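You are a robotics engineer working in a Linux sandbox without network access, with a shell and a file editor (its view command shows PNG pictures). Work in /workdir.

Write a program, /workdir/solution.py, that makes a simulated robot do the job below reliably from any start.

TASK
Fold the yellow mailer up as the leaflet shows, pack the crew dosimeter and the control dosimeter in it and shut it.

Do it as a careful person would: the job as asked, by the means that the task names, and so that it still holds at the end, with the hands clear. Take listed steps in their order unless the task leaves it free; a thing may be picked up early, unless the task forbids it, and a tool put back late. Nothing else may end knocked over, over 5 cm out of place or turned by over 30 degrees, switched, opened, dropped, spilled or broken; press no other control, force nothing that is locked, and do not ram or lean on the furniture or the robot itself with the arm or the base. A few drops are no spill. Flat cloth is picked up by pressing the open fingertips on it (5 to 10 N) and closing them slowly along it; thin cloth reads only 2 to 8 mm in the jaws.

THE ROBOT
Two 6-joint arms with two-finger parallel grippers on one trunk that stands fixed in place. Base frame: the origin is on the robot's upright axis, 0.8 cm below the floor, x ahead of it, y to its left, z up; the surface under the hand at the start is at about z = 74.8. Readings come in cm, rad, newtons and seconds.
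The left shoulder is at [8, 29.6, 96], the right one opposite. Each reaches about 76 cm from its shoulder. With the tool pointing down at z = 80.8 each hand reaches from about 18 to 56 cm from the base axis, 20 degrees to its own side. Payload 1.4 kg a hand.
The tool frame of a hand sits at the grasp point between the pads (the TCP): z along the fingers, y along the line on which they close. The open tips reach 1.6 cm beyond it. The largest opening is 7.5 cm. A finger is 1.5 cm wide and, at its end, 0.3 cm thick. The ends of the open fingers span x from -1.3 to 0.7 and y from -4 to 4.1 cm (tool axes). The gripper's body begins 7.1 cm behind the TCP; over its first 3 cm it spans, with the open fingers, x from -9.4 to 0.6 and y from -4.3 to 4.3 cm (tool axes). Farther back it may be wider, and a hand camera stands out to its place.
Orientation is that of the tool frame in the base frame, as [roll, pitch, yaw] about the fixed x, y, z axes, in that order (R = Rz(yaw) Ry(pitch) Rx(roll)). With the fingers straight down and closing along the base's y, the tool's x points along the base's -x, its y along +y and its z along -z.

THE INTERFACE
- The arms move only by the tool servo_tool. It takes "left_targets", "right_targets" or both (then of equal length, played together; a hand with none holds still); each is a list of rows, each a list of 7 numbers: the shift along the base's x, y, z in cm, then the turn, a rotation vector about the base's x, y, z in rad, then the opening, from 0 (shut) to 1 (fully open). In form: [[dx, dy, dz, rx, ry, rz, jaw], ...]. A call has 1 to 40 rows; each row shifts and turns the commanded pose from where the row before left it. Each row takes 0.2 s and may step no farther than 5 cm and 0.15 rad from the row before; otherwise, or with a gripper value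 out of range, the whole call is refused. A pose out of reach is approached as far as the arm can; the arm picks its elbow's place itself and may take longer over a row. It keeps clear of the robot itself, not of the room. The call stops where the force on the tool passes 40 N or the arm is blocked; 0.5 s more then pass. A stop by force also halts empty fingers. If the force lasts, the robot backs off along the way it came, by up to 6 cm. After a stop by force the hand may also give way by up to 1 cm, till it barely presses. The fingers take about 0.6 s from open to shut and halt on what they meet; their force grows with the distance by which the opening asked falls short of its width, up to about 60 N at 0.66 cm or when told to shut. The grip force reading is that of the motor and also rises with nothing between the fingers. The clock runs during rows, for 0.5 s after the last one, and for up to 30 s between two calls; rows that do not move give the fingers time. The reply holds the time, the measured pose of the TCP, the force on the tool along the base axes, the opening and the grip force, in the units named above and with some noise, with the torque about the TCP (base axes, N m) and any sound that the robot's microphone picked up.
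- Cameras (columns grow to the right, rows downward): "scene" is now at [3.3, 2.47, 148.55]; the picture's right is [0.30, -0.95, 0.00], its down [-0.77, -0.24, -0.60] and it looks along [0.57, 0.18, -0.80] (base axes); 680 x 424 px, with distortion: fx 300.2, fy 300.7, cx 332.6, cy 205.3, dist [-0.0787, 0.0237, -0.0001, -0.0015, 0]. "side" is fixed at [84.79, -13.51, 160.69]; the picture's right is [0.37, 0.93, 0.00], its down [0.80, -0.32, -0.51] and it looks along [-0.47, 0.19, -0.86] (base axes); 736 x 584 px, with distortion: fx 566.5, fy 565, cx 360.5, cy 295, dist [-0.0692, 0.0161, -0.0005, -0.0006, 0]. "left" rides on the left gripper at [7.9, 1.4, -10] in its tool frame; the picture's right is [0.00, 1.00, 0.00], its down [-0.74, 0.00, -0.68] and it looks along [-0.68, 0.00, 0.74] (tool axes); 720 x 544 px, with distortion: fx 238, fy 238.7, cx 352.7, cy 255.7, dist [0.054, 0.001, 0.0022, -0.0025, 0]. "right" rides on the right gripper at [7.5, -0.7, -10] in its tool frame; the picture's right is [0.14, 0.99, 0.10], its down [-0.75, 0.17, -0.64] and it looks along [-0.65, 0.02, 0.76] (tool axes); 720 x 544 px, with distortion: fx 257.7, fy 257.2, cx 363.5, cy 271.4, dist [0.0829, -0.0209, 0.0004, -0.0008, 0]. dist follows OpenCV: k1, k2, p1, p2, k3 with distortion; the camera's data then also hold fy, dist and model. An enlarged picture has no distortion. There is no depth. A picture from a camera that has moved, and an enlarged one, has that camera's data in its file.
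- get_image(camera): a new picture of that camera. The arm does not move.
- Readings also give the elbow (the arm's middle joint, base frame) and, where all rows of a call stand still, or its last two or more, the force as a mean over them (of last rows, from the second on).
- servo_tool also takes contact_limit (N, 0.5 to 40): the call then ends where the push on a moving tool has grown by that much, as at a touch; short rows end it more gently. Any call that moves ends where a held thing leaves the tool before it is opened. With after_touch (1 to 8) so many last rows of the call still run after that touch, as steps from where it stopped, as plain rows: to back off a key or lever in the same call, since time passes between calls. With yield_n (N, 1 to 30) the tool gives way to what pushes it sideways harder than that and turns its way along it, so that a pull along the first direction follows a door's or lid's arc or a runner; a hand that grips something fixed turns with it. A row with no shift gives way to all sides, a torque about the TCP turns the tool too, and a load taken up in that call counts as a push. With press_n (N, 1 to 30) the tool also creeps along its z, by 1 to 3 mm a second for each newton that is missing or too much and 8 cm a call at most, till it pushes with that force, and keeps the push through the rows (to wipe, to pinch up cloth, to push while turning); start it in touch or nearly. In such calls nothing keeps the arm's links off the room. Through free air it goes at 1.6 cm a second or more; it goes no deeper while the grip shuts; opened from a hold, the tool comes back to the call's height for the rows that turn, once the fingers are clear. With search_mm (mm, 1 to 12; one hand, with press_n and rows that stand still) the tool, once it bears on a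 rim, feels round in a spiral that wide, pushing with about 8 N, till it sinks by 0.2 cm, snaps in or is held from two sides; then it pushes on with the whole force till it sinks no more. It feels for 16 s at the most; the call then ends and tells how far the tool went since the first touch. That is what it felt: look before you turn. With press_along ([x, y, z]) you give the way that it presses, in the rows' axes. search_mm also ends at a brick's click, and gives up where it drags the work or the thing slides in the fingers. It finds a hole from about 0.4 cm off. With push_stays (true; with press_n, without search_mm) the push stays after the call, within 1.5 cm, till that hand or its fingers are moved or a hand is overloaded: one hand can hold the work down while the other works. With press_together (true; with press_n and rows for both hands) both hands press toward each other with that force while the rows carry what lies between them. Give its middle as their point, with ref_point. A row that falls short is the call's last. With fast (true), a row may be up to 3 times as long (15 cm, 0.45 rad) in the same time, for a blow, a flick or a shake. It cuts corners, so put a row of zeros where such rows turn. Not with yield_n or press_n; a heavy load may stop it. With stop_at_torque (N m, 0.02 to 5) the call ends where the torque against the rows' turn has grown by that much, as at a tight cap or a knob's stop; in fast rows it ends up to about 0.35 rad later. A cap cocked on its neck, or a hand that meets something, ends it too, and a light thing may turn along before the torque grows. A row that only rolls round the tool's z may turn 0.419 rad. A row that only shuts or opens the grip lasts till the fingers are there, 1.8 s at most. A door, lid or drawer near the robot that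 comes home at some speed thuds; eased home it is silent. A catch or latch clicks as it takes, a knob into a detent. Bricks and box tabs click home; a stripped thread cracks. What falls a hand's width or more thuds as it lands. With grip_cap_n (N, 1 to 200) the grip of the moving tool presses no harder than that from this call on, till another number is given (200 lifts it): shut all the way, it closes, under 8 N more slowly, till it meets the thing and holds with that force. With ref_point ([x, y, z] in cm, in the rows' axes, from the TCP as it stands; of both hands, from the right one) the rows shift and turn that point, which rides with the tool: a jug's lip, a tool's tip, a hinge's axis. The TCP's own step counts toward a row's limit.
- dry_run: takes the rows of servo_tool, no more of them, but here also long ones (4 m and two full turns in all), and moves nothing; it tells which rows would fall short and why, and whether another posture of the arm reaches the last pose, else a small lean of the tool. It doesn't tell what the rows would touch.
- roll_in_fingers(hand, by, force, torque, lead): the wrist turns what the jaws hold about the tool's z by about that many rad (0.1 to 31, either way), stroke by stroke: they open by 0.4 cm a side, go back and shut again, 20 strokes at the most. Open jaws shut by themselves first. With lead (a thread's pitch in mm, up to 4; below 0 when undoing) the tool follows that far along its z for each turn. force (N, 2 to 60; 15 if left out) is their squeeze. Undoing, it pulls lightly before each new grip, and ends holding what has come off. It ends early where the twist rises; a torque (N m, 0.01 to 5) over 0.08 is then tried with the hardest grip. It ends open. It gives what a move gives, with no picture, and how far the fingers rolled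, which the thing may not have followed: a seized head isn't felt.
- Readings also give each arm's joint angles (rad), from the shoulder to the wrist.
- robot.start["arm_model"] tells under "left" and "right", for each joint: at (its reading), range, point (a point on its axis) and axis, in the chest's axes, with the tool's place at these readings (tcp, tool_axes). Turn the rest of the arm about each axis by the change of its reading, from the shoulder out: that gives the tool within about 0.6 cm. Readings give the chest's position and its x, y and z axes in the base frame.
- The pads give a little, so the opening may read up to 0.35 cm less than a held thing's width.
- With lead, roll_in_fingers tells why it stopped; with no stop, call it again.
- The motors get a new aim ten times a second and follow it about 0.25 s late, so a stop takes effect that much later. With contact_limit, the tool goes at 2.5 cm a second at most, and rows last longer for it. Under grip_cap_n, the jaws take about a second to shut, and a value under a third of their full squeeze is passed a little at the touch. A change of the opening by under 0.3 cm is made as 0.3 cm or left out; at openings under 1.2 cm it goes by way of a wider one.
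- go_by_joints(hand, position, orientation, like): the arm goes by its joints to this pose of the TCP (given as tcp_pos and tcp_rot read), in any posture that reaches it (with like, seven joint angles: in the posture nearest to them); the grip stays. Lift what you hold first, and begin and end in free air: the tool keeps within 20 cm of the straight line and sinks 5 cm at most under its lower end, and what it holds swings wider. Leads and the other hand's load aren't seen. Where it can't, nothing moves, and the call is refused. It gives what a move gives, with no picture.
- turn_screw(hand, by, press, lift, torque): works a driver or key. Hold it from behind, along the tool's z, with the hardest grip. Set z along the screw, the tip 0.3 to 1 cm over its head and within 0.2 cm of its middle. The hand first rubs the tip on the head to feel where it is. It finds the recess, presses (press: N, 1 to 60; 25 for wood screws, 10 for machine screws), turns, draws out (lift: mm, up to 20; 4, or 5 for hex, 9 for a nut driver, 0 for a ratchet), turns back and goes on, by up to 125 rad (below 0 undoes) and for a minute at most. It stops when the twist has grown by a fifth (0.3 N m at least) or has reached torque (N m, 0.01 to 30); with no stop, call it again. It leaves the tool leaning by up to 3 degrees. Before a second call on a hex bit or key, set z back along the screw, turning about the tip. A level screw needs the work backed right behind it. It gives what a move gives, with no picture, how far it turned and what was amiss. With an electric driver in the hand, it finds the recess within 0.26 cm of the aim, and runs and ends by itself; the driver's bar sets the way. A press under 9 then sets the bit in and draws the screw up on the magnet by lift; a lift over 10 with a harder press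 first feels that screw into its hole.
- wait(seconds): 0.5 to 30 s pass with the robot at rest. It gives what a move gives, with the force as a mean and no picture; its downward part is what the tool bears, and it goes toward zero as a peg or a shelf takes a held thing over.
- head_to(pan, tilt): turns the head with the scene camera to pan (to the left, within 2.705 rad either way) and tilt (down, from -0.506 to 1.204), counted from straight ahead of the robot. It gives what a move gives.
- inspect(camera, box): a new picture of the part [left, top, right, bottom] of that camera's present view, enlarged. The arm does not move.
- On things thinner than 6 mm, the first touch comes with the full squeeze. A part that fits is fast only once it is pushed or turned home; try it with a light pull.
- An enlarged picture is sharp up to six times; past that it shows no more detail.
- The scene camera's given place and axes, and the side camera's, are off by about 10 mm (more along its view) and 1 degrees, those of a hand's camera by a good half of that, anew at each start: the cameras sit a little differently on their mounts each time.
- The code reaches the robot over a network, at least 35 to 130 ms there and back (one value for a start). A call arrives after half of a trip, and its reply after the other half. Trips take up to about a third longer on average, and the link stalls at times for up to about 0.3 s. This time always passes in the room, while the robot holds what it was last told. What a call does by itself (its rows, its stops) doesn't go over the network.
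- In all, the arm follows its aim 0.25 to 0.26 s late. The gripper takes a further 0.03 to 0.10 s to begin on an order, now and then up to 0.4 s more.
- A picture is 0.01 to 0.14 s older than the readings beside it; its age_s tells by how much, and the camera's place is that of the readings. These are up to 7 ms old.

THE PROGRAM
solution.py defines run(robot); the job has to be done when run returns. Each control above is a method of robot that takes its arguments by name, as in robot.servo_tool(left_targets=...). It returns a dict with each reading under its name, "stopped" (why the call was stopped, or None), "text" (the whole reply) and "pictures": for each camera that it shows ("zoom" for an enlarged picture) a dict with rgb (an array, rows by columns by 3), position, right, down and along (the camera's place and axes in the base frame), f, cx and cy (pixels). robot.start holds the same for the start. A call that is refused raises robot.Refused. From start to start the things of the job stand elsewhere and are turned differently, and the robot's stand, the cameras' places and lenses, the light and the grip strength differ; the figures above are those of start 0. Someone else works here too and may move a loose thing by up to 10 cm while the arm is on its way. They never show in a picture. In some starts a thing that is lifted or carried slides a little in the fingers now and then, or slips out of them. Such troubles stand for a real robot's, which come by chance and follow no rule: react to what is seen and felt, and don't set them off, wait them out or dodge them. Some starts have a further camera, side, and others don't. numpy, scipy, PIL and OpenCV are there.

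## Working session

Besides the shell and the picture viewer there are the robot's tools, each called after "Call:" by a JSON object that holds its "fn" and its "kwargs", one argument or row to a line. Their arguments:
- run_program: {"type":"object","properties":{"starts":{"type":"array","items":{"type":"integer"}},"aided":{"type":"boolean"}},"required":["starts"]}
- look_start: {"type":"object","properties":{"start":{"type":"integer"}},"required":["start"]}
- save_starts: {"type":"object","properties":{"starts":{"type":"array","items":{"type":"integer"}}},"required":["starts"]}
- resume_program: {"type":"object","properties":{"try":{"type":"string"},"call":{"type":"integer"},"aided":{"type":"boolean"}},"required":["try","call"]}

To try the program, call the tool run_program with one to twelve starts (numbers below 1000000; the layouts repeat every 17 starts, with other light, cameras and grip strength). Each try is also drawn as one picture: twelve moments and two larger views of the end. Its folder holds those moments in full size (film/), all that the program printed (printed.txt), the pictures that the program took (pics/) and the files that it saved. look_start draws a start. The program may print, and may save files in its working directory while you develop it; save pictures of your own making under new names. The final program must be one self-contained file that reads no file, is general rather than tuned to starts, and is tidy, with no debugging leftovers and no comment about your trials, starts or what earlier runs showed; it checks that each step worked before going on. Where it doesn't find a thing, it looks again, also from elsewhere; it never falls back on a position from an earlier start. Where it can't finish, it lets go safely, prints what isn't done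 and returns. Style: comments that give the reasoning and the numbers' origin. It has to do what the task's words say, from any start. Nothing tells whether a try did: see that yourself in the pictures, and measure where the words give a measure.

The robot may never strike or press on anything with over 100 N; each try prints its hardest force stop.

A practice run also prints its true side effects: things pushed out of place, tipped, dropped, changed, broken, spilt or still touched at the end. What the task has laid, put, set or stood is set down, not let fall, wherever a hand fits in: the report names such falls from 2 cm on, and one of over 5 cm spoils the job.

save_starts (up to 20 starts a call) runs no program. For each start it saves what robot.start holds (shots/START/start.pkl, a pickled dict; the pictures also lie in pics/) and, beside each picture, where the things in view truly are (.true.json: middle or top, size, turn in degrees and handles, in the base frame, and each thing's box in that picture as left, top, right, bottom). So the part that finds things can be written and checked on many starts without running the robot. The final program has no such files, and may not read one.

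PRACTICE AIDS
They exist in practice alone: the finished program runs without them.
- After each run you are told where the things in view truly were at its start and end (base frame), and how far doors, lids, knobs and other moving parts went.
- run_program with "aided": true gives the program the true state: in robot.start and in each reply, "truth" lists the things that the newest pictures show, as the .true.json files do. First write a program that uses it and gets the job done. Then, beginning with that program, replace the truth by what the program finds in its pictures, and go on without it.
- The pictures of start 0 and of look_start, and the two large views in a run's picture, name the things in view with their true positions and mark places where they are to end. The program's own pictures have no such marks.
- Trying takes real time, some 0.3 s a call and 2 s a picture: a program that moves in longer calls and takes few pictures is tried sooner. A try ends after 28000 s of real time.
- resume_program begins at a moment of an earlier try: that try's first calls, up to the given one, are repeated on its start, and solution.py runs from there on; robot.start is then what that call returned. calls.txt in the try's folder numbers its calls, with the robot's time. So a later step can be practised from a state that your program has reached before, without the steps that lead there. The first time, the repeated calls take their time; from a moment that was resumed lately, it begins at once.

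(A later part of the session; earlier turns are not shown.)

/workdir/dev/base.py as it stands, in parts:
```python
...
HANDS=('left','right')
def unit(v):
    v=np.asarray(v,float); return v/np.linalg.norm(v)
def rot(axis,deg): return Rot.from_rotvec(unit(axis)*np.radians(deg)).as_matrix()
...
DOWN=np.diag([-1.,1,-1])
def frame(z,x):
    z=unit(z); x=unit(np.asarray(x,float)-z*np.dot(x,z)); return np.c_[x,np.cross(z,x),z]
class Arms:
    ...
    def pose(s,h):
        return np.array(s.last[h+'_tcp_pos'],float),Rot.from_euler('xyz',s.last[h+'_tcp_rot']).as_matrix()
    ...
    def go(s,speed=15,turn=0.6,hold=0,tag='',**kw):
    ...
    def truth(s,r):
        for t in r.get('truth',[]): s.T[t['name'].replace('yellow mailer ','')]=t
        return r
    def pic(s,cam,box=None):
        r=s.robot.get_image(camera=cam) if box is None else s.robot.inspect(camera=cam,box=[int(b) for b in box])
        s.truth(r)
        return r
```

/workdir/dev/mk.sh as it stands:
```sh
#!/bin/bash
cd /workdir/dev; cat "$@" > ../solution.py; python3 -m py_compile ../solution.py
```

Call:
{"fn": "run_program", "kwargs": {
  "starts": [3],
  "aided": true
}}

```text
start 3: the program ran to its end; ended at 16 s after 17 calls; force stops 0; side effects: none; picture: runs/004_start3/film.png
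truly, at the start (base frame, cm): yellow mailer middle [50.0, 9.0, 74.8], turned 88.0 degrees; crew dosimeter middle [52.1, 33.3, 75.6], turned -22.0 degrees; yellow mailer inside top [49.6, 9.0, 74.9], turned 88.0 degrees; control dosimeter middle [45.7, -19.1, 75.6], turned 24.0 degrees; yellow mailer right lid wing middle [33.9, 19.7, 74.8], turned to 0.0 degrees (shut 90.0, open 0.0); yellow mailer right back ear middle [42.4, 20.7, 74.8], turned to 0.0 degrees (shut 90.0, open 0.0); yellow mailer right inner wall middle [50.6, 25.9, 74.8], turned to 0.0 degrees (shut 90.0, open 0.0); yellow mailer right wall top middle [50.5, 23.3, 74.8], turned to 0.0 degrees (shut 90.0, open 0.0); yellow mailer right outer wall middle [50.4, 20.6, 74.8], turned to -0.0 degrees (shut 90.0, open 0.0); yellow mailer tuck flap middle [26.0, 9.9, 74.8], turned to -0.0 degrees (shut 90.0, open 0.0)
truly, at the end (base frame, cm): yellow mailer middle [50.0, 9.0, 74.8], turned 88.0 degrees; crew dosimeter middle [52.1, 33.3, 75.6], turned -22.0 degrees; yellow mailer inside top [49.6, 9.0, 74.9], turned 88.0 degrees; control dosimeter middle [45.7, -19.1, 75.6], turned 24.0 degrees; yellow mailer right lid wing middle [33.9, 19.7, 74.8], turned to 0.0 degrees (shut 90.0, open 0.0); yellow mailer left inner wall middle [49.4, -7.9, 74.8], turned to 0.0 degrees (shut 90.0, open 0.0); yellow mailer left back ear middle [41.6, -2.1, 74.8], turned to 0.0 degrees (shut 90.0, open 0.0); yellow mailer left lid wing middle [33.2, -0.5, 74.8], turned to 0.0 degrees (shut 90.0, open 0.0); yellow mailer left wall top middle [49.5, -5.2, 74.8], turned to 0.0 degrees (shut 90.0, open 0.0); yellow mailer right back ear middle [42.4, 20.7, 74.8], turned to 0.0 degrees (shut 90.0, open 0.0); yellow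 mailer right inner wall middle [50.6, 25.9, 74.8], turned to 0.0 degrees (shut 90.0, open 0.0); yellow mailer left outer wall middle [49.6, -2.6, 74.8], turned to -0.0 degrees (shut 90.0, open 0.0); yellow mailer right wall top middle [50.5, 23.3, 74.8], turned to 0.0 degrees (shut 90.0, open 0.0); yellow mailer right outer wall middle [50.4, 20.6, 74.8], turned to -0.0 degrees (shut 90.0, open 0.0); yellow mailer tuck flap middle [26.0, 9.9, 74.8], turned to -0.0 degrees (shut 90.0, open 0.0)
truly, parts that move: yellow mailer right lid wing turns from 90 (shut) to 0 (open) degrees: 0 at the start, 0 to 0 on the way, 0 at the end; yellow mailer right back ear turns from 90 (shut) to 0 (open) degrees: 0 at the start, 0 to 0 on the way, 0 at the end; yellow mailer right inner wall turns from 90 (shut) to 0 (open) degrees: 0 at the start, 0 to 0 on the way, 0 at the end; yellow mailer right wall top turns from 90 (shut) to 0 (open) degrees: 0 at the start, 0 to 0 on the way, 0 at the end; yellow mailer right outer wall turns from 90 (shut) to 0 (open) degrees: -0 at the start, -0 to -0 on the way, -0 at the end; yellow mailer tuck flap turns from 90 (shut) to 0 (open) degrees: -0 at the start, -0 to -0 on the way, -0 at the end; yellow mailer left inner wall turns from 90 (shut) to 0 (open) degrees: 0 at the start, 0 to 0 on the way, 0 at the end; yellow mailer left back ear turns from 90 (shut) to 0 (open) degrees: 0 at the start, 0 to 0 on the way, 0 at the end
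 row 5 (row 5: joint 4 at its end (1 is at the shoulder); short by 3.4 cm and 0.0 rad)
3.9  | r [ 32.36 -28.65 102.78] e[ -5.64 -31.65  -2.22] a[-81.  -39.6  39.2] F[-1.6, -0.1, -1.9] g7.5 right hand out of reach, approached as far as the arm can: row 1 (row 1: joint 4 at its end (1 is at the shoulder); short by 0.7 cm and 0.052 rad)
POSE [[32.36, -28.65, 102.78], [[-0.9996168322533475, 0.023221232821314473, -0.015065291966688776], [0.02258784009972983, 0.9989065708179995, 0.04093228867598823], [0.015999317342071415, 0.040576312337171606, -0.999048339532029]]]
6.0  | r [ 32.39 -28.57 102.71] e[ -5.61 -31.57  -2.29] a[-80.9 -39.4  39.2] F[0.2, 0.0, 0.2] g0.0
POSE [[32.39, -28.57, 102.71], [[-0.9995356692941376, 0.0253170931254081, -0.016955547894417142], [0.02458619123021783, 0.9988146241555905, 0.04201030556563019], [0.017999028015746283, 0.04157392654784815, -0.9989732947491051]]]
POSE [[32.39, -28.57, 102.71], [[-0.9995356692941376, 0.0253170931254081, -0.016955547894417142], [0.02458619123021783, 0.9988146241555905, 0.04201030556563019], [0.017999028015746283, 0.04157392654784815, -0.9989732947491051]]]
10.2  | r [ 32.38 -28.58 102.67] e[ -5.62 -31.58  -2.33] a[-39.1 -39.3 -80.7] F[-0.3, 0.5, 1.4] g0.0
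POSE [[32.38, -28.58, 102.67], [[-0.020508412404767806, -0.044700180189891525, 0.9987899173057502], [0.026854458184593047, 0.998614960975817, 0.04524375968992032], [-0.9994289585039289, 0.027749839751943513, -0.01927960833351]]]
POSE [[32.38, -28.58, 102.67], [[-0.020508412404767806, -0.044700180189891525, 0.9987899173057502], [0.026854458184593047, 0.998614960975817, 0.04524375968992032], [-0.9994289585039289, 0.027749839751943513, -0.01927960833351]]]
12.4  | r [ 32.41 -28.62 102.47] e[ -5.59 -31.62  -2.53] a[-39.2 -39.3 -80.8] F[0.8, -0.2, 0.4] g7.5
POSE [[32.41, -28.62, 102.47], [[-0.020928018337731114, -0.042713359366476716, 0.9988681529511718], [0.025243445034732054, 0.9987458776832268, 0.04323702456852325], [-0.9994622486773743, 0.026119738559006227, -0.01982353970347156]]]
16.0  | r [ 32.38 -28.57 102.34] e[ -5.62 -31.57  -2.66] a[-63.5 -73.5  72.4] F[-0.9, -0.3, -0.5] g7.5 right hand out of reach, approached as far as the arm can: row 14 (row 14: joint 4 at its end (1 is at the shoulder); short by 0.2 cm and 0.07 rad)
POSE [[32.38, -28.57, 102.34], [[-0.9992949454391871, 0.023760015791430052, -0.029070150830059968], [0.022580566584865066, 0.9989344883529669, 0.04024929802744719], [0.029995500202495654, 0.03956449959985319, -0.9987666996546365]]]
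```

```bash
cd /workdir/dev; cat > kin.py <<'E'
LIM=np.array([[-2.583,3.019],[-1.536,2.059],[0.035,3.054],[-1.536,1.536],[0.035,3.107],[-2.059,2.059]])
def ik(h,p,R,pts=False):
    s=1 if h=='left' else -1
    x,y,z=R.T
    W=np.asarray(p,float)-4.4*x-16.63*z
    b=np.array([6,30*s,96.]); d=W-b
    az=np.arctan2(d[1],d[0]); e=np.array([np.cos(az),np.sin(az),0]); n=np.cross(Z,e)
    l=unit(z-n*(z@n)); J4=W-7.39*l
    r=(J4-b)@e-2.0; hh=J4[2]-96
    a,c=26.4,25.22; D=np.hypot(r,hh)
    if D>a+c: return None
    el=np.arctan2(hh,r)+np.arccos((a*a+D*D-c*c)/(2*a*D))
    fo=np.arctan2(hh-a*np.sin(el),r-a*np.cos(el))
    q2=np.pi/2-el; q3=el-fo+0.240; q4=fo-np.arctan2(l[2],l@e)-0.240
    q4=(q4+np.pi)%(2*np.pi)-np.pi
    q5=np.pi/2+s*np.arcsin(z@n)
    x0=np.cross(n,l); q6=-s*np.arctan2(np.cross(x0,x)@z,x0@x)
    q=np.array([-s*az,q2,q3,q4,q5,q6])
    if pts: return q,[b+2*e,b+2*e+a*(np.cos(el)*e+np.sin(el)*Z),J4,W]
    return q
def margin(h,p,R):
    q=ik(h,p,R)
    if q is None: return -1
    return np.minimum(q-LIM[:,0],LIM[:,1]-q).min()
E
cat > /tmp/t.py <<'E'
exec(open('/workdir/dev/base.py').read()); exec(open('/workdir/dev/kin.py').read())
import pickle
np.set_printoptions(precision=3)
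for s in range(6):
    st=pickle.load(open(f'/workdir/shots/{s}/start.pkl','rb'))
    for h in HANDS:
        print(ik(h,st[h+'_tcp_pos'],Rot.from_euler('xyz',st[h+'_tcp_rot']).as_matrix()),st[h+'_joint angles'])
def fk(m,q):
    R=np.eye(3);t=np.zeros(3)
    for a,p,ax,qq in zip(m['at'],m['point'],m['axis'],q):
        if not any(ax): continue
        Rj=Rot.from_rotvec(unit(ax)*(qq-a)).as_matrix(); p=np.array(p)
        t=t+R@(p-Rj@p); R=R@Rj
    return R@np.array(m['tcp'])+t+[0,0,96],R@np.array(m['tool_axes']).T
for h in HANDS:
    q=[.5,.8,0,1.2,.3,1.0,-.7]
    print(ik(h,*fk(st['arm_model'][h],q)))
c=np.array([3,0,148.])
for P in ([38,3,100.],[35,5,95],[40,10,100]):
  P=np.array(P); v=unit(P-c)
  for zz in ([0,1,0],):
    for a in (0,45,90,135,180,-45,-90,-135):
        R=rot(Y,a)@frame(zz,-v); print(P,a,ik('right',P,R),margin('right',P,R))
E
python3 /tmp/t.py
```

```text
[0.216 0.148 1.75  1.243 1.563 0.218] [0.216, 0.148, 0.0, 1.749, 1.243, 1.564, 0.218]
[0.834 0.424 1.389 1.322 1.562 0.831] [0.834, 0.424, 0.0, 1.389, 1.323, 1.562, 0.833]
[0.321 0.294 1.575 1.269 1.578 0.323] [0.321, 0.293, 0.0, 1.576, 1.269, 1.578, 0.323]
[0.613 0.398 1.436 1.301 1.577 0.609] [0.613, 0.398, 0.0, 1.435, 1.302, 1.578, 0.609]
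[-0.592  0.083  1.703  1.349  1.582 -0.592] [-0.592, 0.086, 0.0, 1.702, 1.351, 1.581, -0.592]
[0.559 0.302 1.574 1.259 1.562 0.557] [0.559, 0.302, 0.0, 1.574, 1.26, 1.56, 0.557]
[-0.728  0.078  1.829  1.232  1.58  -0.727] [-0.728, 0.077, 0.0, 1.829, 1.23, 1.58, -0.728]
[-0.442  0.112  1.798  1.234  1.581 -0.44 ] [-0.442, 0.112, 0.0, 1.798, 1.234, 1.581, -0.44]
[-0.694  0.075  1.612  1.443  1.579 -0.69 ] [-0.693, 0.075, 0.0, 1.613, 1.443, 1.58, -0.691]
[0.601 0.379 1.519 1.236 1.577 0.597] [0.6, 0.377, 0.0, 1.52, 1.234, 1.576, 0.599]
[0.231 0.165 1.612 1.36  1.574 0.233] [0.232, 0.166, 0.0, 1.611, 1.36, 1.574, 0.234]
[0.626 0.422 1.411 1.298 1.571 0.622] [0.625, 0.421, 0.0, 1.414, 1.297, 1.571, 0.621]
[ 0.5    0.801  1.199  0.3    1.    -0.7  ]
[ 0.5    0.801  1.199  0.3    1.    -0.7  ]
[ 38.   3. 100.] 0 [ 0.442  0.612  2.195 -1.236  0.442  2.512] -0.45255874404387786
[ 38.   3. 100.] 45 [ 0.482  0.579  2.329 -1.337  0.482 -2.986] -0.9272283997382598
[ 38.   3. 100.] 90 [ 0.522  0.456  2.439 -1.324  0.522 -2.201] -0.14183023634081193
[ 38.   3. 100.] 135 [ 0.535  0.309  2.449 -1.187  0.535 -1.415] 0.348845644228561
[ 38.   3. 100.] 180 [ 0.508  0.253  2.353 -1.035  0.508 -0.63 ] 0.47294055801137447
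[ 38.   3. 100.] -45 [ 0.423  0.558  2.111 -1.098  0.423  1.726] 0.3328394193535704
[ 38.   3. 100.] -90 [ 0.431  0.444  2.119 -0.993  0.431  0.941] 0.3964774342683869
[ 38.   3. 100.] -135 [ 0.464  0.319  2.217 -0.965  0.464  0.155] 0.4293712460539755
[35  5 95] 0 [ 0.531  0.769  2.268 -1.466  0.531  2.598] -0.5394030773019654
[35  5 95] 45 [ 0.582  0.755  2.388 -1.572  0.582 -2.899] -0.8403840664801727
[35  5 95] 90 [ 0.629  0.638  2.499 -1.567  0.629 -2.114] -0.05498590308272444
[35  5 95] 135 [ 0.639  0.475  2.527 -1.431  0.639 -1.329] 0.10483415041459287
[35  5 95] 180 [ 0.602  0.392  2.45  -1.271  0.602 -0.543] 0.2650055164376295
[35  5 95] -45 [ 0.504  0.695  2.204 -1.328  0.504  1.813] 0.20821195260223924
[35  5 95] -90 [ 0.511  0.567  2.226 -1.223  0.511  1.028] 0.31296266962117825
[35  5 95] -135 [ 0.549  0.442  2.325 -1.196  0.549  0.242] 0.34034989573267205
[ 40  10 100] 0 [ 0.567  0.732  1.938 -1.1    0.567  2.485] -0.425890991470359
[ 40  10 100] 45 [ 0.61   0.695  2.074 -1.199  0.61  -3.013] -0.953896152311779
[ 40  10 100] 90 [ 0.654  0.586  2.186 -1.201  0.654 -2.227] -0.16849798891433077
[ 40  10 100] 135 [ 0.668  0.464  2.202 -1.096  0.668 -1.442] 0.4402349829249461
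[ 40  10 100] 180 [ 0.641  0.419  2.113 -0.96   0.641 -0.657] 0.5756256539663394
[ 40  10 100] -45 [ 0.547  0.691  1.855 -0.975  0.547  1.699] 0.3595071719270895
[ 40  10 100] -90 [ 0.557  0.59   1.87  -0.889  0.557  0.914] 0.5224853433981463
[ 40  10 100] -135 [ 0.595  0.477  1.975 -0.881  0.595  0.129] 0.5595209432463594
```

```bash
cd /workdir/dev; cat > e1.py <<'E'
def run(robot):
    A=Arms(robot)
    robot.head_to(pan=0,tilt=0.9)
    r=A.pic('scene'); c=r['pictures']['scene']
    def zoom(P,hw=85):
        d=P-c['position']; u=c['cx']+c['f']*d@c['right']/(d@c['along']); v=c['cy']+c['f']*d@c['down']/(d@c['along'])
        A.pic('scene',[u-hw,v-hw*.62,u+hw,v+hw*.62]); print('POSE',json.dumps([x.round(4).tolist() for x in A.pose('right')]))
    P=np.array([38,3,100.]); v=unit(P-c['position'])
    R1=frame([0,1,0],v); R2=rot(Y,90)@R1
    A.go(right=([35,-20,98],DOWN,1),speed=20)
    A.go(right=[(P,frame([1,1,-1],[0,0,-1]),0),(P,R2,0)],speed=20,hold=2); zoom(P-[0,10,0],130); zoom(P-[0,3,0],55)
    A.go(right=(P,R2,1),hold=4); zoom(P-[0,3,0],55)
    A.go(right=(P,R1,1),speed=20,hold=2); zoom(P-[0,6,0],100)
    A.go(right=(P,R1,0),hold=4); zoom(P-[0,6,0]); zoom(P-[0,1,0],45)
    A.pic('right')
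    A.pic('side')
E
./mk.sh base.py kin.py e1.py
```

```text
(no output)
```

Call:
{"fn": "run_program", "kwargs": {
  "starts": [3],
  "aided": true
}}

```text
start 3: the program ran to its end; ended at 17 s after 15 calls; force stops 0; side effects: none; picture: runs/005_start3/film.png
truly, at the start (base frame, cm): yellow mailer middle [50.0, 9.0, 74.8], turned 88.0 degrees; crew dosimeter middle [52.1, 33.3, 75.6], turned -22.0 degrees; yellow mailer inside top [49.6, 9.0, 74.9], turned 88.0 degrees; control dosimeter middle [45.7, -19.1, 75.6], turned 24.0 degrees; yellow mailer right lid wing middle [33.9, 19.7, 74.8], turned to 0.0 degrees (shut 90.0, open 0.0); yellow mailer right back ear middle [42.4, 20.7, 74.8], turned to 0.0 degrees (shut 90.0, open 0.0); yellow mailer right inner wall middle [50.6, 25.9, 74.8], turned to 0.0 degrees (shut 90.0, open 0.0); yellow mailer right wall top middle [50.5, 23.3, 74.8], turned to 0.0 degrees (shut 90.0, open 0.0); yellow mailer right outer wall middle [50.4, 20.6, 74.8], turned to -0.0 degrees (shut 90.0, open 0.0); yellow mailer tuck flap middle [26.0, 9.9, 74.8], turned to -0.0 degrees (shut 90.0, open 0.0)
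truly, at the end (base frame, cm): yellow mailer middle [50.0, 9.0, 74.8], turned 88.0 degrees; crew dosimeter middle [52.1, 33.3, 75.6], turned -22.0 degrees; yellow mailer inside top [49.6, 9.0, 74.9], turned 88.0 degrees; control dosimeter middle [45.7, -19.1, 75.6], turned 24.0 degrees; yellow mailer left lid wing middle [33.2, -0.5, 74.8], turned to 0.0 degrees (shut 90.0, open 0.0); yellow mailer left back ear middle [41.6, -2.1, 74.8], turned to 0.0 degrees (shut 90.0, open 0.0); yellow mailer back wall middle [41.8, 9.3, 74.8], turned to -0.0 degrees (shut 90.0, open 0.0); yellow mailer lid middle [33.8, 9.6, 74.8], turned to -0.0 degrees (shut 90.0, open 0.0); yellow mailer left outer wall middle [49.6, -2.6, 74.8], turned to -0.0 degrees (shut 90.0, open 0.0); yellow mailer left wall top middle [49.5, -5.2, 74.8], turned to 0.0 degrees (shut 90.0, open 0.0); yellow mailer tuck flap middle [26.0, 9.9, 74.8], turned to -0.0 degrees (shut 90.0, open 0.0); yellow mailer left inner wall middle [49.4, -7.9, 74.8], turned to 0.0 degrees (shut 90.0, open 0.0); yellow mailer right lid wing middle [33.9, 19.7, 74.8], turned to 0.0 degrees (shut 90.0, open 0.0); yellow mailer right back ear middle [42.4, 20.7, 74.8], turned to 0.0 degrees (shut 90.0, open 0.0); yellow mailer left front ear middle [57.7, -2.7, 74.8], turned to -0.0 degrees (shut 90.0, open 0.0); yellow mailer front wall middle [58.2, 8.7, 74.8], turned to 0.0 degrees (shut 90.0, open 0.0)
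truly, parts that move: yellow mailer right lid wing turns from 90 (shut) to 0 (open) degrees: 0 at the start, 0 to 0 on the way, 0 at the end; yellow mailer right back ear turns from 90 (shut) to 0 (open) degrees: 0 at the start, 0 to 0 on the way, 0 at the end; yellow mailer right inner wall turns from 90 (shut) to 0 (open) degrees: 0 at the start, 0 to 0 on the way, 0 at the end; yellow mailer right wall top turns from 90 (shut) to 0 (open) degrees: 0 at the start, 0 to 0 on the way, 0 at the end; yellow mailer right outer wall turns from 90 (shut) to 0 (open) degrees: -0 at the start, -0 to -0 on the way, -0 at the end; yellow mailer tuck flap turns from 90 (shut) to 0 (open) degrees: -0 at the start, -0 to -0 on the way, -0 at the end; yellow mailer left inner wall turns from 90 (shut) to 0 (open) degrees: 0 at the start, 0 to 0 on the way, 0 at the end; yellow mailer left back ear turns from 90 (shut) to 0 (open) degrees: 0 at the start, 0 to 0 on the way, 0 at the end
3.3  | r [ 34.79 -19.91  98.17] e[-0.21  0.09  0.17] a[ 0.2 -0.1  0.2] F[-1.7, -0.3, -0.9] g7.5
8.5  | r [ 38.05   3.13 100.17] e[0.05 0.13 0.17] a[-0.  -0.3 -0.4] F[-0.4, 0.2, 0.7] g0.0
POSE [[38.05, 3.13, 100.17], [[-0.8173, -0.5761, 0.0077], [0.0062, 0.0046, 1.0], [-0.5761, 0.8173, -0.0002]]]
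POSE [[38.05, 3.13, 100.17], [[-0.8173, -0.5761, 0.0077], [0.0062, 0.0046, 1.0], [-0.5761, 0.8173, -0.0002]]]
10.7  | r [ 37.97   3.1  100.23] e[-0.03  0.1   0.23] a[ 0.1 -0.1 -0.1] F[-0.3, 0.1, 0.9] g7.5
POSE [[37.97, 3.1, 100.23], [[-0.8191, -0.5737, 0.0026], [0.0029, 0.0003, 1.0], [-0.5737, 0.8191, 0.0015]]]
14.6  | r [38.    3.01 99.91] e[ 0.    0.01 -0.09] a[-0.2  0.4  0.5] F[0.3, 0.7, 0.6] g7.5
POSE [[38.0, 3.01, 99.91], [[0.5661, -0.8243, -0.0079], [0.0011, -0.0089, 1.0], [-0.8243, -0.5661, -0.0041]]]
16.7  | r [37.93  2.94 99.86] e[-0.07 -0.06 -0.14] a[-0.   0.3  0.1] F[0.8, 0.4, 0.2] g0.0
POSE [[37.93, 2.94, 99.86], [[0.5678, -0.8232, -0.0022], [0.0011, -0.0019, 1.0], [-0.8232, -0.5678, -0.0001]]]
POSE [[37.93, 2.94, 99.86], [[0.5678, -0.8232, -0.0022], [0.0011, -0.0019, 1.0], [-0.8232, -0.5678, -0.0001]]]
```

```bash
cd /workdir/dev; cat > util.py <<'E'
import numpy as np, json, glob, cv2, pickle, sys, os
from PIL import Image
def loadpic(f):
    d=json.load(open(f.replace('.png','.json')))
    for k in ('position','right','down','along','dist'):
        if k in d: d[k]=np.array(d[k],float)
    d['rgb']=np.array(Image.open(f).convert('RGB')); return d
def proj(c,P):
    d=np.atleast_2d(P)-c['position']; z=d@c['along']; x=d@c['right']/z; y=d@c['down']/z
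    k1,k2,p1,p2,k3=c.get('dist',np.zeros(5)); r2=x*x+y*y; g=1+k1*r2+k2*r2**2+k3*r2**3
    return np.c_[c['cx']+c['f']*(x*g+2*p1*x*y+p2*(r2+2*x*x)),c['cy']+c.get('fy',c['f'])*(y*g+p1*(r2+2*y*y)+2*p2*x*y)]
def montage(ims,cols,out,w=None):
    w=w or max(i.shape[1] for i in ims)
    ims=[cv2.resize(i,(w,int(i.shape[0]*w/i.shape[1])),interpolation=cv2.INTER_AREA) for i in ims]
    rows=[]
    for a in range(0,len(ims),cols):
        h=max(i.shape[0] for i in ims[a:a+cols]); R=np.zeros((h,w*cols,3),np.uint8)
        for k,i in enumerate(ims[a:a+cols]): R[:i.shape[0],k*w:k*w+w]=i
        rows.append(R)
    Image.fromarray(np.vstack(rows)).save(out)
E
cat > /tmp/t.py <<'E'
import sys; sys.path.insert(0,'/workdir/dev')
from util import *
d='/workdir/runs/005_start3/'
P=[json.loads(l[5:]) for l in open(d+'printed.txt') if l.startswith('POSE')]
ims=[]
for i,(f,(p,R)) in enumerate(zip(sorted(glob.glob(d+'pics/*zoom.png')),P)):
    c=loadpic(f); im=(255*(c['rgb']/255.)**0.55).astype(np.uint8); im=cv2.resize(im,None,fx=1.5,fy=1.5); R=np.array(R)
    ax=0 if i<3 else 1
    for a in range(-12,11,1 if i else 2):
        for z in range(-24,3,1 if i else 2):
            q=np.zeros(3); q[ax]=a; q[2]=z
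            u=proj(c,p+R@q)[0]*1.5
            cv2.circle(im,tuple(int(x) for x in u),2 if (a==0 or z==0) else 1,(255,0,0) if (a==0 or z==0) else (0,255,255),-1)
    ims.append(im)
montage(ims,2,'/tmp/a.png')
E
python3 /tmp/t.py
```

```text
(no output)
```

View /tmp/a.png

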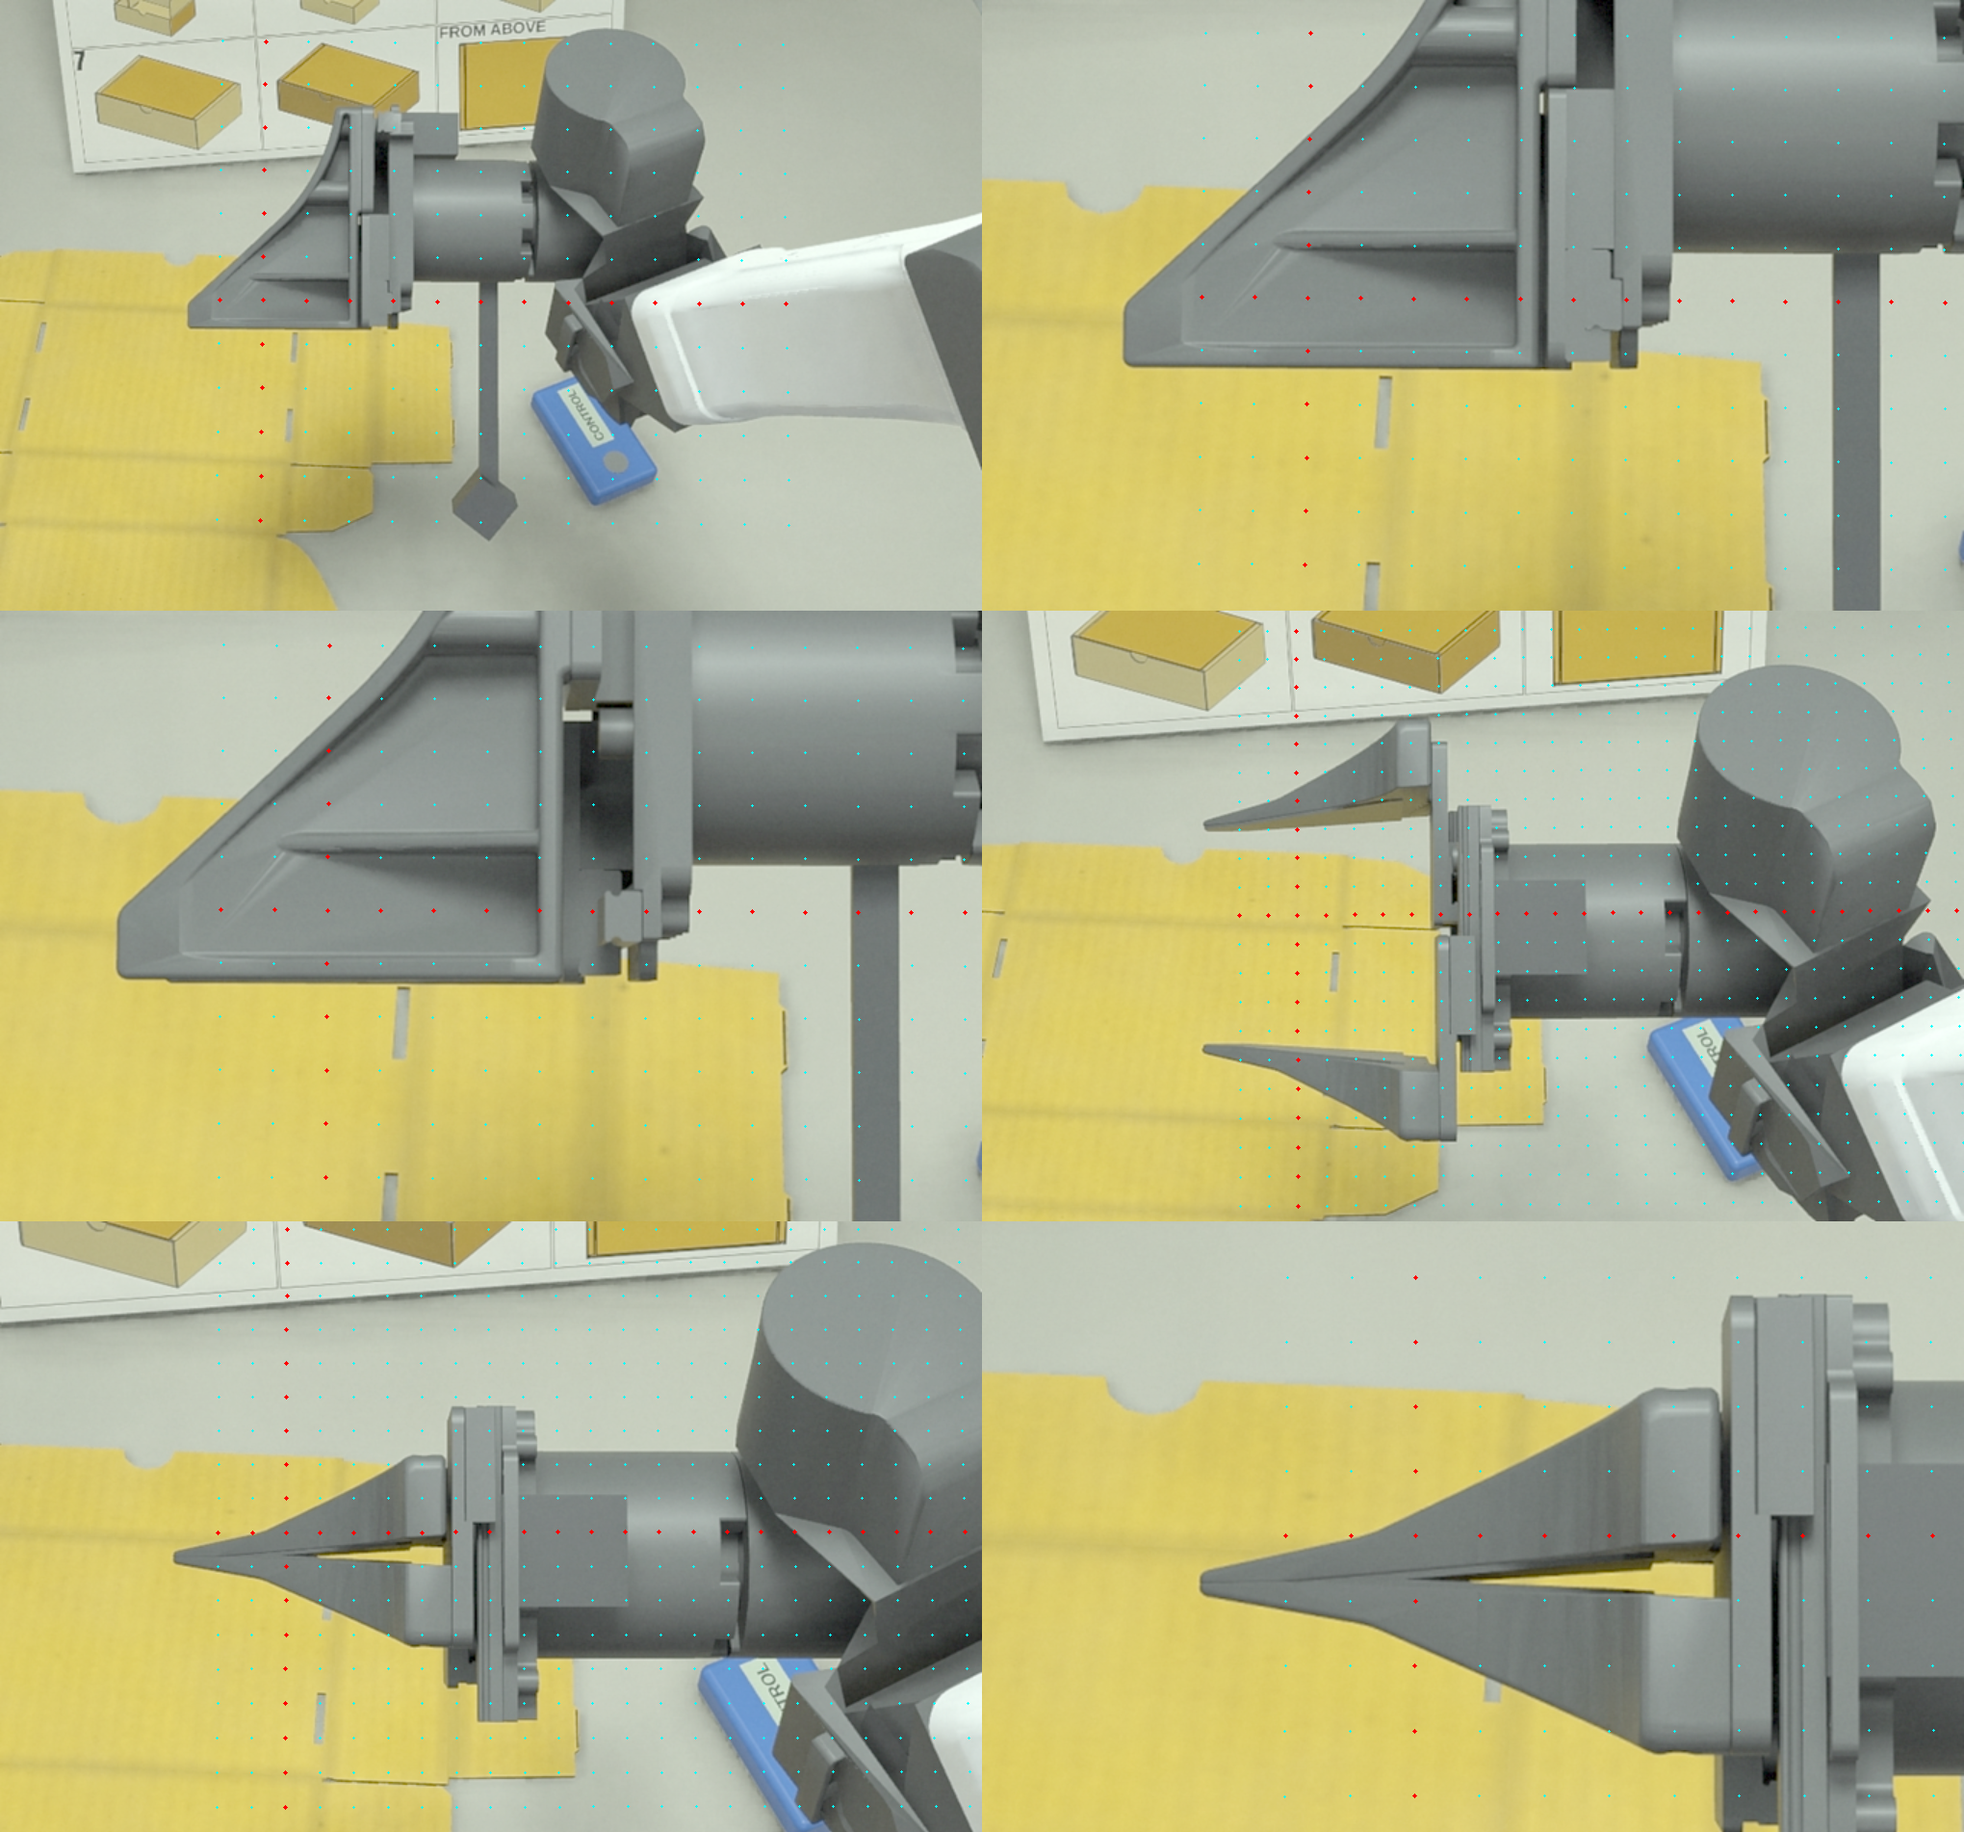

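```bash
cd /workdir/dev; cat > /tmp/t.py <<'E'
exec(open('/workdir/dev/base.py').read())
import pickle
for s in range(17):
    st=pickle.load(open(f'/workdir/shots/{s}/start.pkl','rb')); o=[]
    for h in HANDS:
        R=Rot.from_euler('xyz',st[h+'_tcp_rot']).as_matrix(); c=st['pictures'][h]
        o+=[(c['position']-st[h+'_tcp_pos'])@R,c['along']@R,c['f']]
    c=st['pictures']['scene']
    print(s,*o,c['position'],c['f'],st['head pan, tilt'],st['chest position'])
E
python3 /tmp/t.py
cat > aid.py <<'E'
SH={'front wall':'F','back wall':'B','lid':'lid','tuck flap':'tuck'}
for a in ('left','right'):
    for n,k in (('front ear','fe'),('back ear','be'),('outer wall','O'),('wall top','T'),('inner wall','I'),('lid wing','W')): SH[a+' '+n]=a[0]+k
def angs(A,r=None):
    r=r or A.last; A.truth(r)
    T={t['name'].replace('yellow mailer ',''):t for t in r.get('truth',[])}
    m=T.get('yellow mailer')
    print('      ',(m['centre'],m['yaw'],m['tilt']) if m else '',' '.join(f"{SH[n]}={T[n]['now']:.0f}" for n in SH if n in T and abs(T[n]['now'])>0.5))
E
cat > e2.py <<'E'
def run(robot):
    A=Arms(robot); robot.head_to(pan=0,tilt=1.1)
    c=np.array([41.5,1.8,74.4]); M=rot(Z,-86); P=lambda x,y,z: c+M@[x,y,z]
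    def go(**k): s=A.go(**k); angs(A); return s
    RL=M@frame([.4,0,-1],[0,-1,0]); RR=M@frame([-1,0,-1],[0,-1,0])
    go(left=(P(-3,0,8),RL,0),right=(P(21,0,8),RR,0),speed=20)
    go(left=(P(-3,0,3),),right=(P(21,0,2.5),))
    for i in range(8):
        go(left=(P(-3,0,2.6-.4*i),),right=(P(21,0,2.2-.3*i),),hold=2)
    A.pic('right'); A.pic('left')
    go(right=(P(21,0,3),))
    go(right=(P(21,0,0),),speed=1.5,contact_limit=4)
    print(A.last['text'])
    go(right=(None,),hold=2)
    A.pic('scene',[260,120,460,250])
E
./mk.sh base.py kin.py aid.py e2.py
```

```text
0 [ 7.9   1.42 -9.98] [-0.68 -0.    0.74] 238.0 [  7.59  -0.78 -10.06] [-0.65  0.02  0.76] 257.7 [  3.3    2.47 148.55] 300.2 [0.302, 0.932] [0.0, -0.01, 95.99]
1 [  7.74   1.17 -10.24] [-0.65 -0.03  0.76] 275.3 [ 7.76 -0.28 -9.99] [-0.64  0.01  0.77] 245.3 [  2.77   0.43 147.62] 347.5 [0.059, 1.052] [0.01, 0.01, 95.99]
2 [  8.83   1.19 -10.44] [-0.55  0.01  0.84] 244.2 [  7.88  -0.97 -10.31] [-0.6   0.02  0.8 ] 280.8 [  3.87  -1.65 149.  ] 337.4 [-0.192, 0.878] [-0.01, 0.0, 96.01]
3 [  8.73   1.27 -10.22] [-0.59 -0.09  0.81] 288.6 [  8.16  -0.43 -10.36] [-0.65  0.1   0.75] 245.8 [  3.51   3.21 149.12] 354.9 [0.377, 0.864] [0.0, 0.01, 96.0]
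4 [ 8.24  0.4  -9.93] [-0.67 -0.1   0.74] 265.8 [  7.86  -0.86 -10.17] [-0.65  0.12  0.75] 253.8 [  1.49  -0.73 146.61] 389.4 [-0.12, 1.201] [0.01, 0.03, 96.01]
5 [ 8.22  0.23 -9.96] [-0.61 -0.12  0.78] 239.4 [  8.38  -0.37 -10.  ] [-0.57  0.1   0.81] 256.8 [  3.59   1.89 148.71] 305.0 [0.227, 0.913] [0.01, 0.0, 96.01]
6 [  8.08   0.45 -10.08] [-0.63 -0.08  0.77] 257.4 [  8.71  -0.26 -10.18] [-0.61  0.02  0.79] 235.7 [  2.48  -1.9  147.56] 317.5 [-0.262, 1.059] [-0.0, 0.02, 96.0]
7 [  8.15   0.84 -10.46] [-0.54 -0.02  0.84] 327.5 [  7.82  -1.07 -10.34] [-0.56 -0.    0.83] 249.6 [  1.09  -2.32 146.61] 300.4 [-0.386, 1.201] [0.01, 0.01, 96.0]
8 [  8.09   0.92 -10.47] [-0.62 -0.06  0.78] 284.7 [  7.89  -0.12 -10.4 ] [-0.65  0.13  0.75] 247.8 [  1.94   1.76 147.09] 344.6 [0.262, 1.126] [-0.0, -0.01, 95.99]
9 [  8.42   1.25 -10.16] [-0.54 -0.11  0.83] 292.1 [  8.22  -1.43 -10.55] [-0.62  0.05  0.78] 314.2 [  2.73  -0.59 147.59] 367.6 [-0.08, 1.054] [-0.02, 0.02, 96.01]
10 [ 7.72  0.62 -9.98] [-0.6  -0.12  0.79] 235.4 [  7.67  -0.43 -10.04] [-0.66  0.05  0.75] 244.1 [  2.35   2.83 147.72] 362.1 [0.386, 1.037] [-0.0, 0.01, 95.98]
11 [ 8.    0.86 -9.84] [-0.65 -0.11  0.75] 300.0 [  8.05  -0.42 -10.38] [-0.65  0.02  0.76] 282.3 [  2.96  -0.46 147.79] 354.6 [-0.061, 1.028] [-0.01, -0.01, 96.01]
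12 [ 8.27  0.19 -9.97] [-0.55 -0.1   0.83] 272.8 [  7.91  -0.3  -10.36] [-0.58 -0.    0.81] 292.5 [  2.8   -2.25 147.96] 362.6 [-0.295, 1.007] [0.01, 0.01, 95.97]
13 [  8.51   1.33 -10.01] [-0.6  -0.01  0.8 ] 303.5 [  7.69  -0.88 -10.03] [-0.58  0.01  0.82] 259.5 [  2.69  -0.57 147.55] 352.8 [-0.079, 1.061] [0.01, 0.0, 96.02]
14 [  8.79   0.48 -10.36] [-0.61 -0.04  0.79] 286.8 [  8.76  -0.25 -10.26] [-0.6   0.12  0.79] 230.0 [  3.21   0.28 148.04] 390.3 [0.037, 0.995] [-0.02, 0.0, 96.0]
15 [  7.85   0.77 -10.34] [-0.67 -0.05  0.74] 272.0 [  8.46  -0.76 -10.43] [-0.64  0.02  0.77] 261.4 [  1.46  -0.97 146.61] 306.6 [-0.159, 1.201] [-0.01, -0.0, 96.01]
16 [  7.9    0.43 -10.23] [-0.56 -0.1   0.83] 274.9 [  8.3   -0.16 -10.15] [-0.64  0.12  0.76] 258.1 [  4.02  -1.02 149.07] 287.8 [-0.119, 0.871] [0.01, 0.0, 96.0]
```

Call:
{"fn": "run_program", "kwargs": {
  "starts": [2],
  "aided": true
}}

```text
start 2: the program ran to its end; ended at 19 s after 17 calls; force stops 0; side effects: the hand isn't clear of cm box; picture: runs/006_start2/film.png
truly, at the start (base frame, cm): yellow mailer middle [41.5, 1.8, 74.5], turned -86.0 degrees; crew dosimeter middle [55.3, 28.2, 75.4], turned -135.0 degrees; yellow mailer inside top [42.0, 1.9, 74.6], turned -86.0 degrees; control dosimeter middle [35.5, -31.3, 75.4], turned 84.0 degrees; yellow mailer right front ear middle [33.3, -9.5, 74.5], turned to -0.0 degrees (shut 90.0, open 0.0); yellow mailer right wall top middle [42.4, -11.8, 74.5], turned to 0.0 degrees (shut 90.0, open 0.0); yellow mailer right outer wall middle [42.2, -9.0, 74.5], turned to 0.0 degrees (shut 90.0, open 0.0); yellow mailer right inner wall middle [42.6, -14.6, 74.5], turned to 0.0 degrees (shut 90.0, open 0.0); yellow mailer front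 wall middle [32.5, 1.3, 74.5], turned to 0.0 degrees (shut 90.0, open 0.0); yellow mailer right back ear middle [51.1, -8.4, 74.5], turned to 0.0 degrees (shut 90.0, open 0.0); yellow mailer left front ear middle [32.0, 12.0, 74.5], turned to -0.0 degrees (shut 90.0, open 0.0); yellow mailer back wall middle [50.6, 2.4, 74.5], turned to -0.0 degrees (shut 90.0, open 0.0); yellow mailer left outer wall middle [40.8, 12.6, 74.5], turned to 0.0 degrees (shut 90.0, open 0.0); yellow mailer left wall top middle [40.7, 15.5, 74.5], turned to 0.0 degrees (shut 90.0, open 0.0); yellow mailer right lid wing middle [60.4, -6.3, 74.5], turned to 0.0 degrees (shut 90.0, open 0.0); yellow mailer left back ear middle [49.7, 13.2, 74.5], turned to 0.0 degrees (shut 90.0, open 0.0)
truly, at the end (base frame, cm): yellow mailer middle [41.7, 1.7, 74.5], turned -86.0 degrees; crew dosimeter middle [55.3, 28.2, 75.4], turned -135.0 degrees; yellow mailer inside top [42.1, 1.7, 74.6], turned -86.0 degrees; control dosimeter middle [35.5, -31.3, 75.4], turned 84.0 degrees; yellow mailer right inner wall middle [42.7, -14.7, 74.5], turned to 0.0 degrees (shut 90.0, open 0.0); yellow mailer left outer wall middle [41.0, 12.5, 74.5], turned to 0.0 degrees (shut 90.0, open 0.0); yellow mailer right wall top middle [42.5, -11.9, 74.5], turned to 0.0 degrees (shut 90.0, open 0.0); yellow mailer left wall top middle [40.8, 15.3, 74.5], turned to -0.0 degrees (shut 90.0, open 0.0); yellow mailer back wall middle [50.7, 2.3, 74.5], turned to -0.0 degrees (shut 90.0, open 0.0); yellow mailer front wall middle [32.6, 1.1, 74.5], turned to 0.0 degrees (shut 90.0, open 0.0); yellow mailer right outer wall middle [42.3, -9.1, 74.5], turned to 0.0 degrees (shut 90.0, open 0.0); yellow mailer left back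 ear middle [49.9, 13.0, 74.5], turned to 0.0 degrees (shut 90.0, open 0.0); yellow mailer left front ear middle [32.1, 11.9, 74.5], turned to 0.0 degrees (shut 90.0, open 0.0); yellow mailer left inner wall middle [40.6, 18.1, 74.5], turned to -0.0 degrees (shut 90.0, open 0.0); yellow mailer right back ear middle [51.2, -8.5, 74.5], turned to 0.0 degrees (shut 90.0, open 0.0); yellow mailer right front ear middle [33.5, -9.6, 74.5], turned to 0.0 degrees (shut 90.0, open 0.0)
truly, parts that move: yellow mailer right front ear turns from 90 (shut) to 0 (open) degrees: -0 at the start, -0 to -0 on the way, 0 at the end; yellow mailer right wall top turns from 90 (shut) to 0 (open) degrees: 0 at the start, 0 to 0 on the way, 0 at the end; yellow mailer right outer wall turns from 90 (shut) to 0 (open) degrees: 0 at the start, 0 to 0 on the way, 0 at the end; yellow mailer right inner wall turns from 90 (shut) to 0 (open) degrees: 0 at the start, 0 to 0 on the way, 0 at the end; yellow mailer front wall turns from 90 (shut) to 0 (open) degrees: 0 at the start, 0 to 0 on the way, 0 at the end; yellow mailer right back ear turns from 90 (shut) to 0 (open) degrees: 0 at the start, 0 to 0 on the way, 0 at the end; yellow mailer left front ear turns from 90 (shut) to 0 (open) degrees: -0 at the start, -0 to -0 on the way, 0 at the end; yellow mailer back wall turns from 90 (shut) to 0 (open) degrees: -0 at the start, -0 to -0 on the way, -0 at the end
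2 -0.06  1.07] a[ 0.1 -0.1 -0.1] F[-1.7, 1.0, 3.5] g0.0 | r [ 42.95 -19.15  75.54] e[-0.01 -0.    0.14] a[-0.4  0.1  0.3] F[-1.0, -0.8, -1.0] g0.0
       ([41.5, 1.8, 74.5], -86.0, 0) 
12.2  | l [41.36  4.65 76.45] e[ 0.07 -0.14  1.45] a[-0.4 -0.1 -0.1] F[-1.0, 1.2, 1.9] g0.0 | r [ 42.98 -19.18  75.51] e[ 0.02 -0.03  0.41] a[-0.4  0.1  0.2] F[-1.7, 0.0, 1.0] g0.0
       ([41.6, 1.7, 74.5], -86.0, 0) 
13.4  | l [41.34  4.62 76.39] e[ 0.05 -0.17  1.79] a[-0.5 -0.  -0.1] F[-1.4, 1.9, 7.8] g0.0 | r [ 43.   -19.19  75.5 ] e[ 0.04 -0.04  0.7 ] a[-0.2  0.2  0.2] F[-1.0, 0.7, 2.0] g0.0
       ([41.6, 1.7, 74.5], -86.0, 0) 
14.6  | l [41.36  4.6  76.34] e[ 0.07 -0.19  2.14] a[-1.4  0.4 -0. ] F[-2.1, 3.3, 9.5] g0.0 | r [ 43.02 -19.12  75.43] e[0.06 0.03 0.93] a[0.  0.3 0.1] F[-2.2, -1.6, 3.1] g0.0
       ([41.6, 1.7, 74.5], -86.0, 0) 
15.5  | r [ 42.88 -19.05  77.05] e[-0.08  0.1  -0.35] a[0.1 0.6 0.2] F[1.5, -0.5, -1.2] g0.0
       ([41.6, 1.7, 74.5], -86.0, 0) 
STOPPED stopped in row 10 (right hand): the force on the tool changed by as much as was asked; the commanded pose now lies on the row's line, as far along as the tool got
18.1  | r [ 42.94 -19.15  75.56] e[0. 0. 0.] a[0. 0. 0.] F[-0.1, -0.7, 0.0] g0.0 stopped in row 10 (right hand): the force on the tool changed by as much as was asked; the commanded pose now lies on the row's line, as far along as the tool got
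       ([41.7, 1.7, 74.5], -86.0, 0) 
t: 18.1
left_tcp_pos: [41.27, 4.56, 76.68]
left_tcp_rot: [-2.733, -0.017, -3.072]
left_contact_force: [0.3, -0.3, -0.1]
left_torque: [-0.04, 0.05, 0.01]
left_finger_gap: 0.0
left_grip_force: 35.6
left_joint angles: [0.438, 0.836, 0.0, 1.592, 0.522, 1.208, 0.546]
left_elbow: [25.5, 20.81, 113.7]
right_tcp_pos: [42.94, -19.15, 75.56]
right_tcp_rot: [2.355, -0.005, -3.07]
right_contact_force: [-0.1, -0.7, 0.0]
right_torque: [0.01, 0.01, -0.02]
right_finger_gap: 0.0
right_grip_force: 38.3
right_joint angles: [-0.014, 0.967, 0.0, 1.55, 0.716, 0.787, -0.12]
right_elbow: [29.69, -30.31, 110.99]
right joints allow a turn about the tool's z of: [2.269, -1.92]
chest position: [-0.01, 0.0, 96.01]
chest axes: [[1.0, 0.0, 0.0], [0.0, 1.0, 0.0], [0.0, 0.0, 1.0]]
head pan, tilt: [-0.002, 1.098]
stopped in row 10 (right hand): the force on the tool changed by as much as was asked; the commanded pose now lies on the row's line, as far along as the tool got
19.2  | r [ 42.95 -19.14  75.56] e[0.01 0.01 0.  ] a[0. 0. 0.] F[-0.6, 0.3, -0.2] g0.0
       ([41.7, 1.7, 74.5], -86.0, 0)
```

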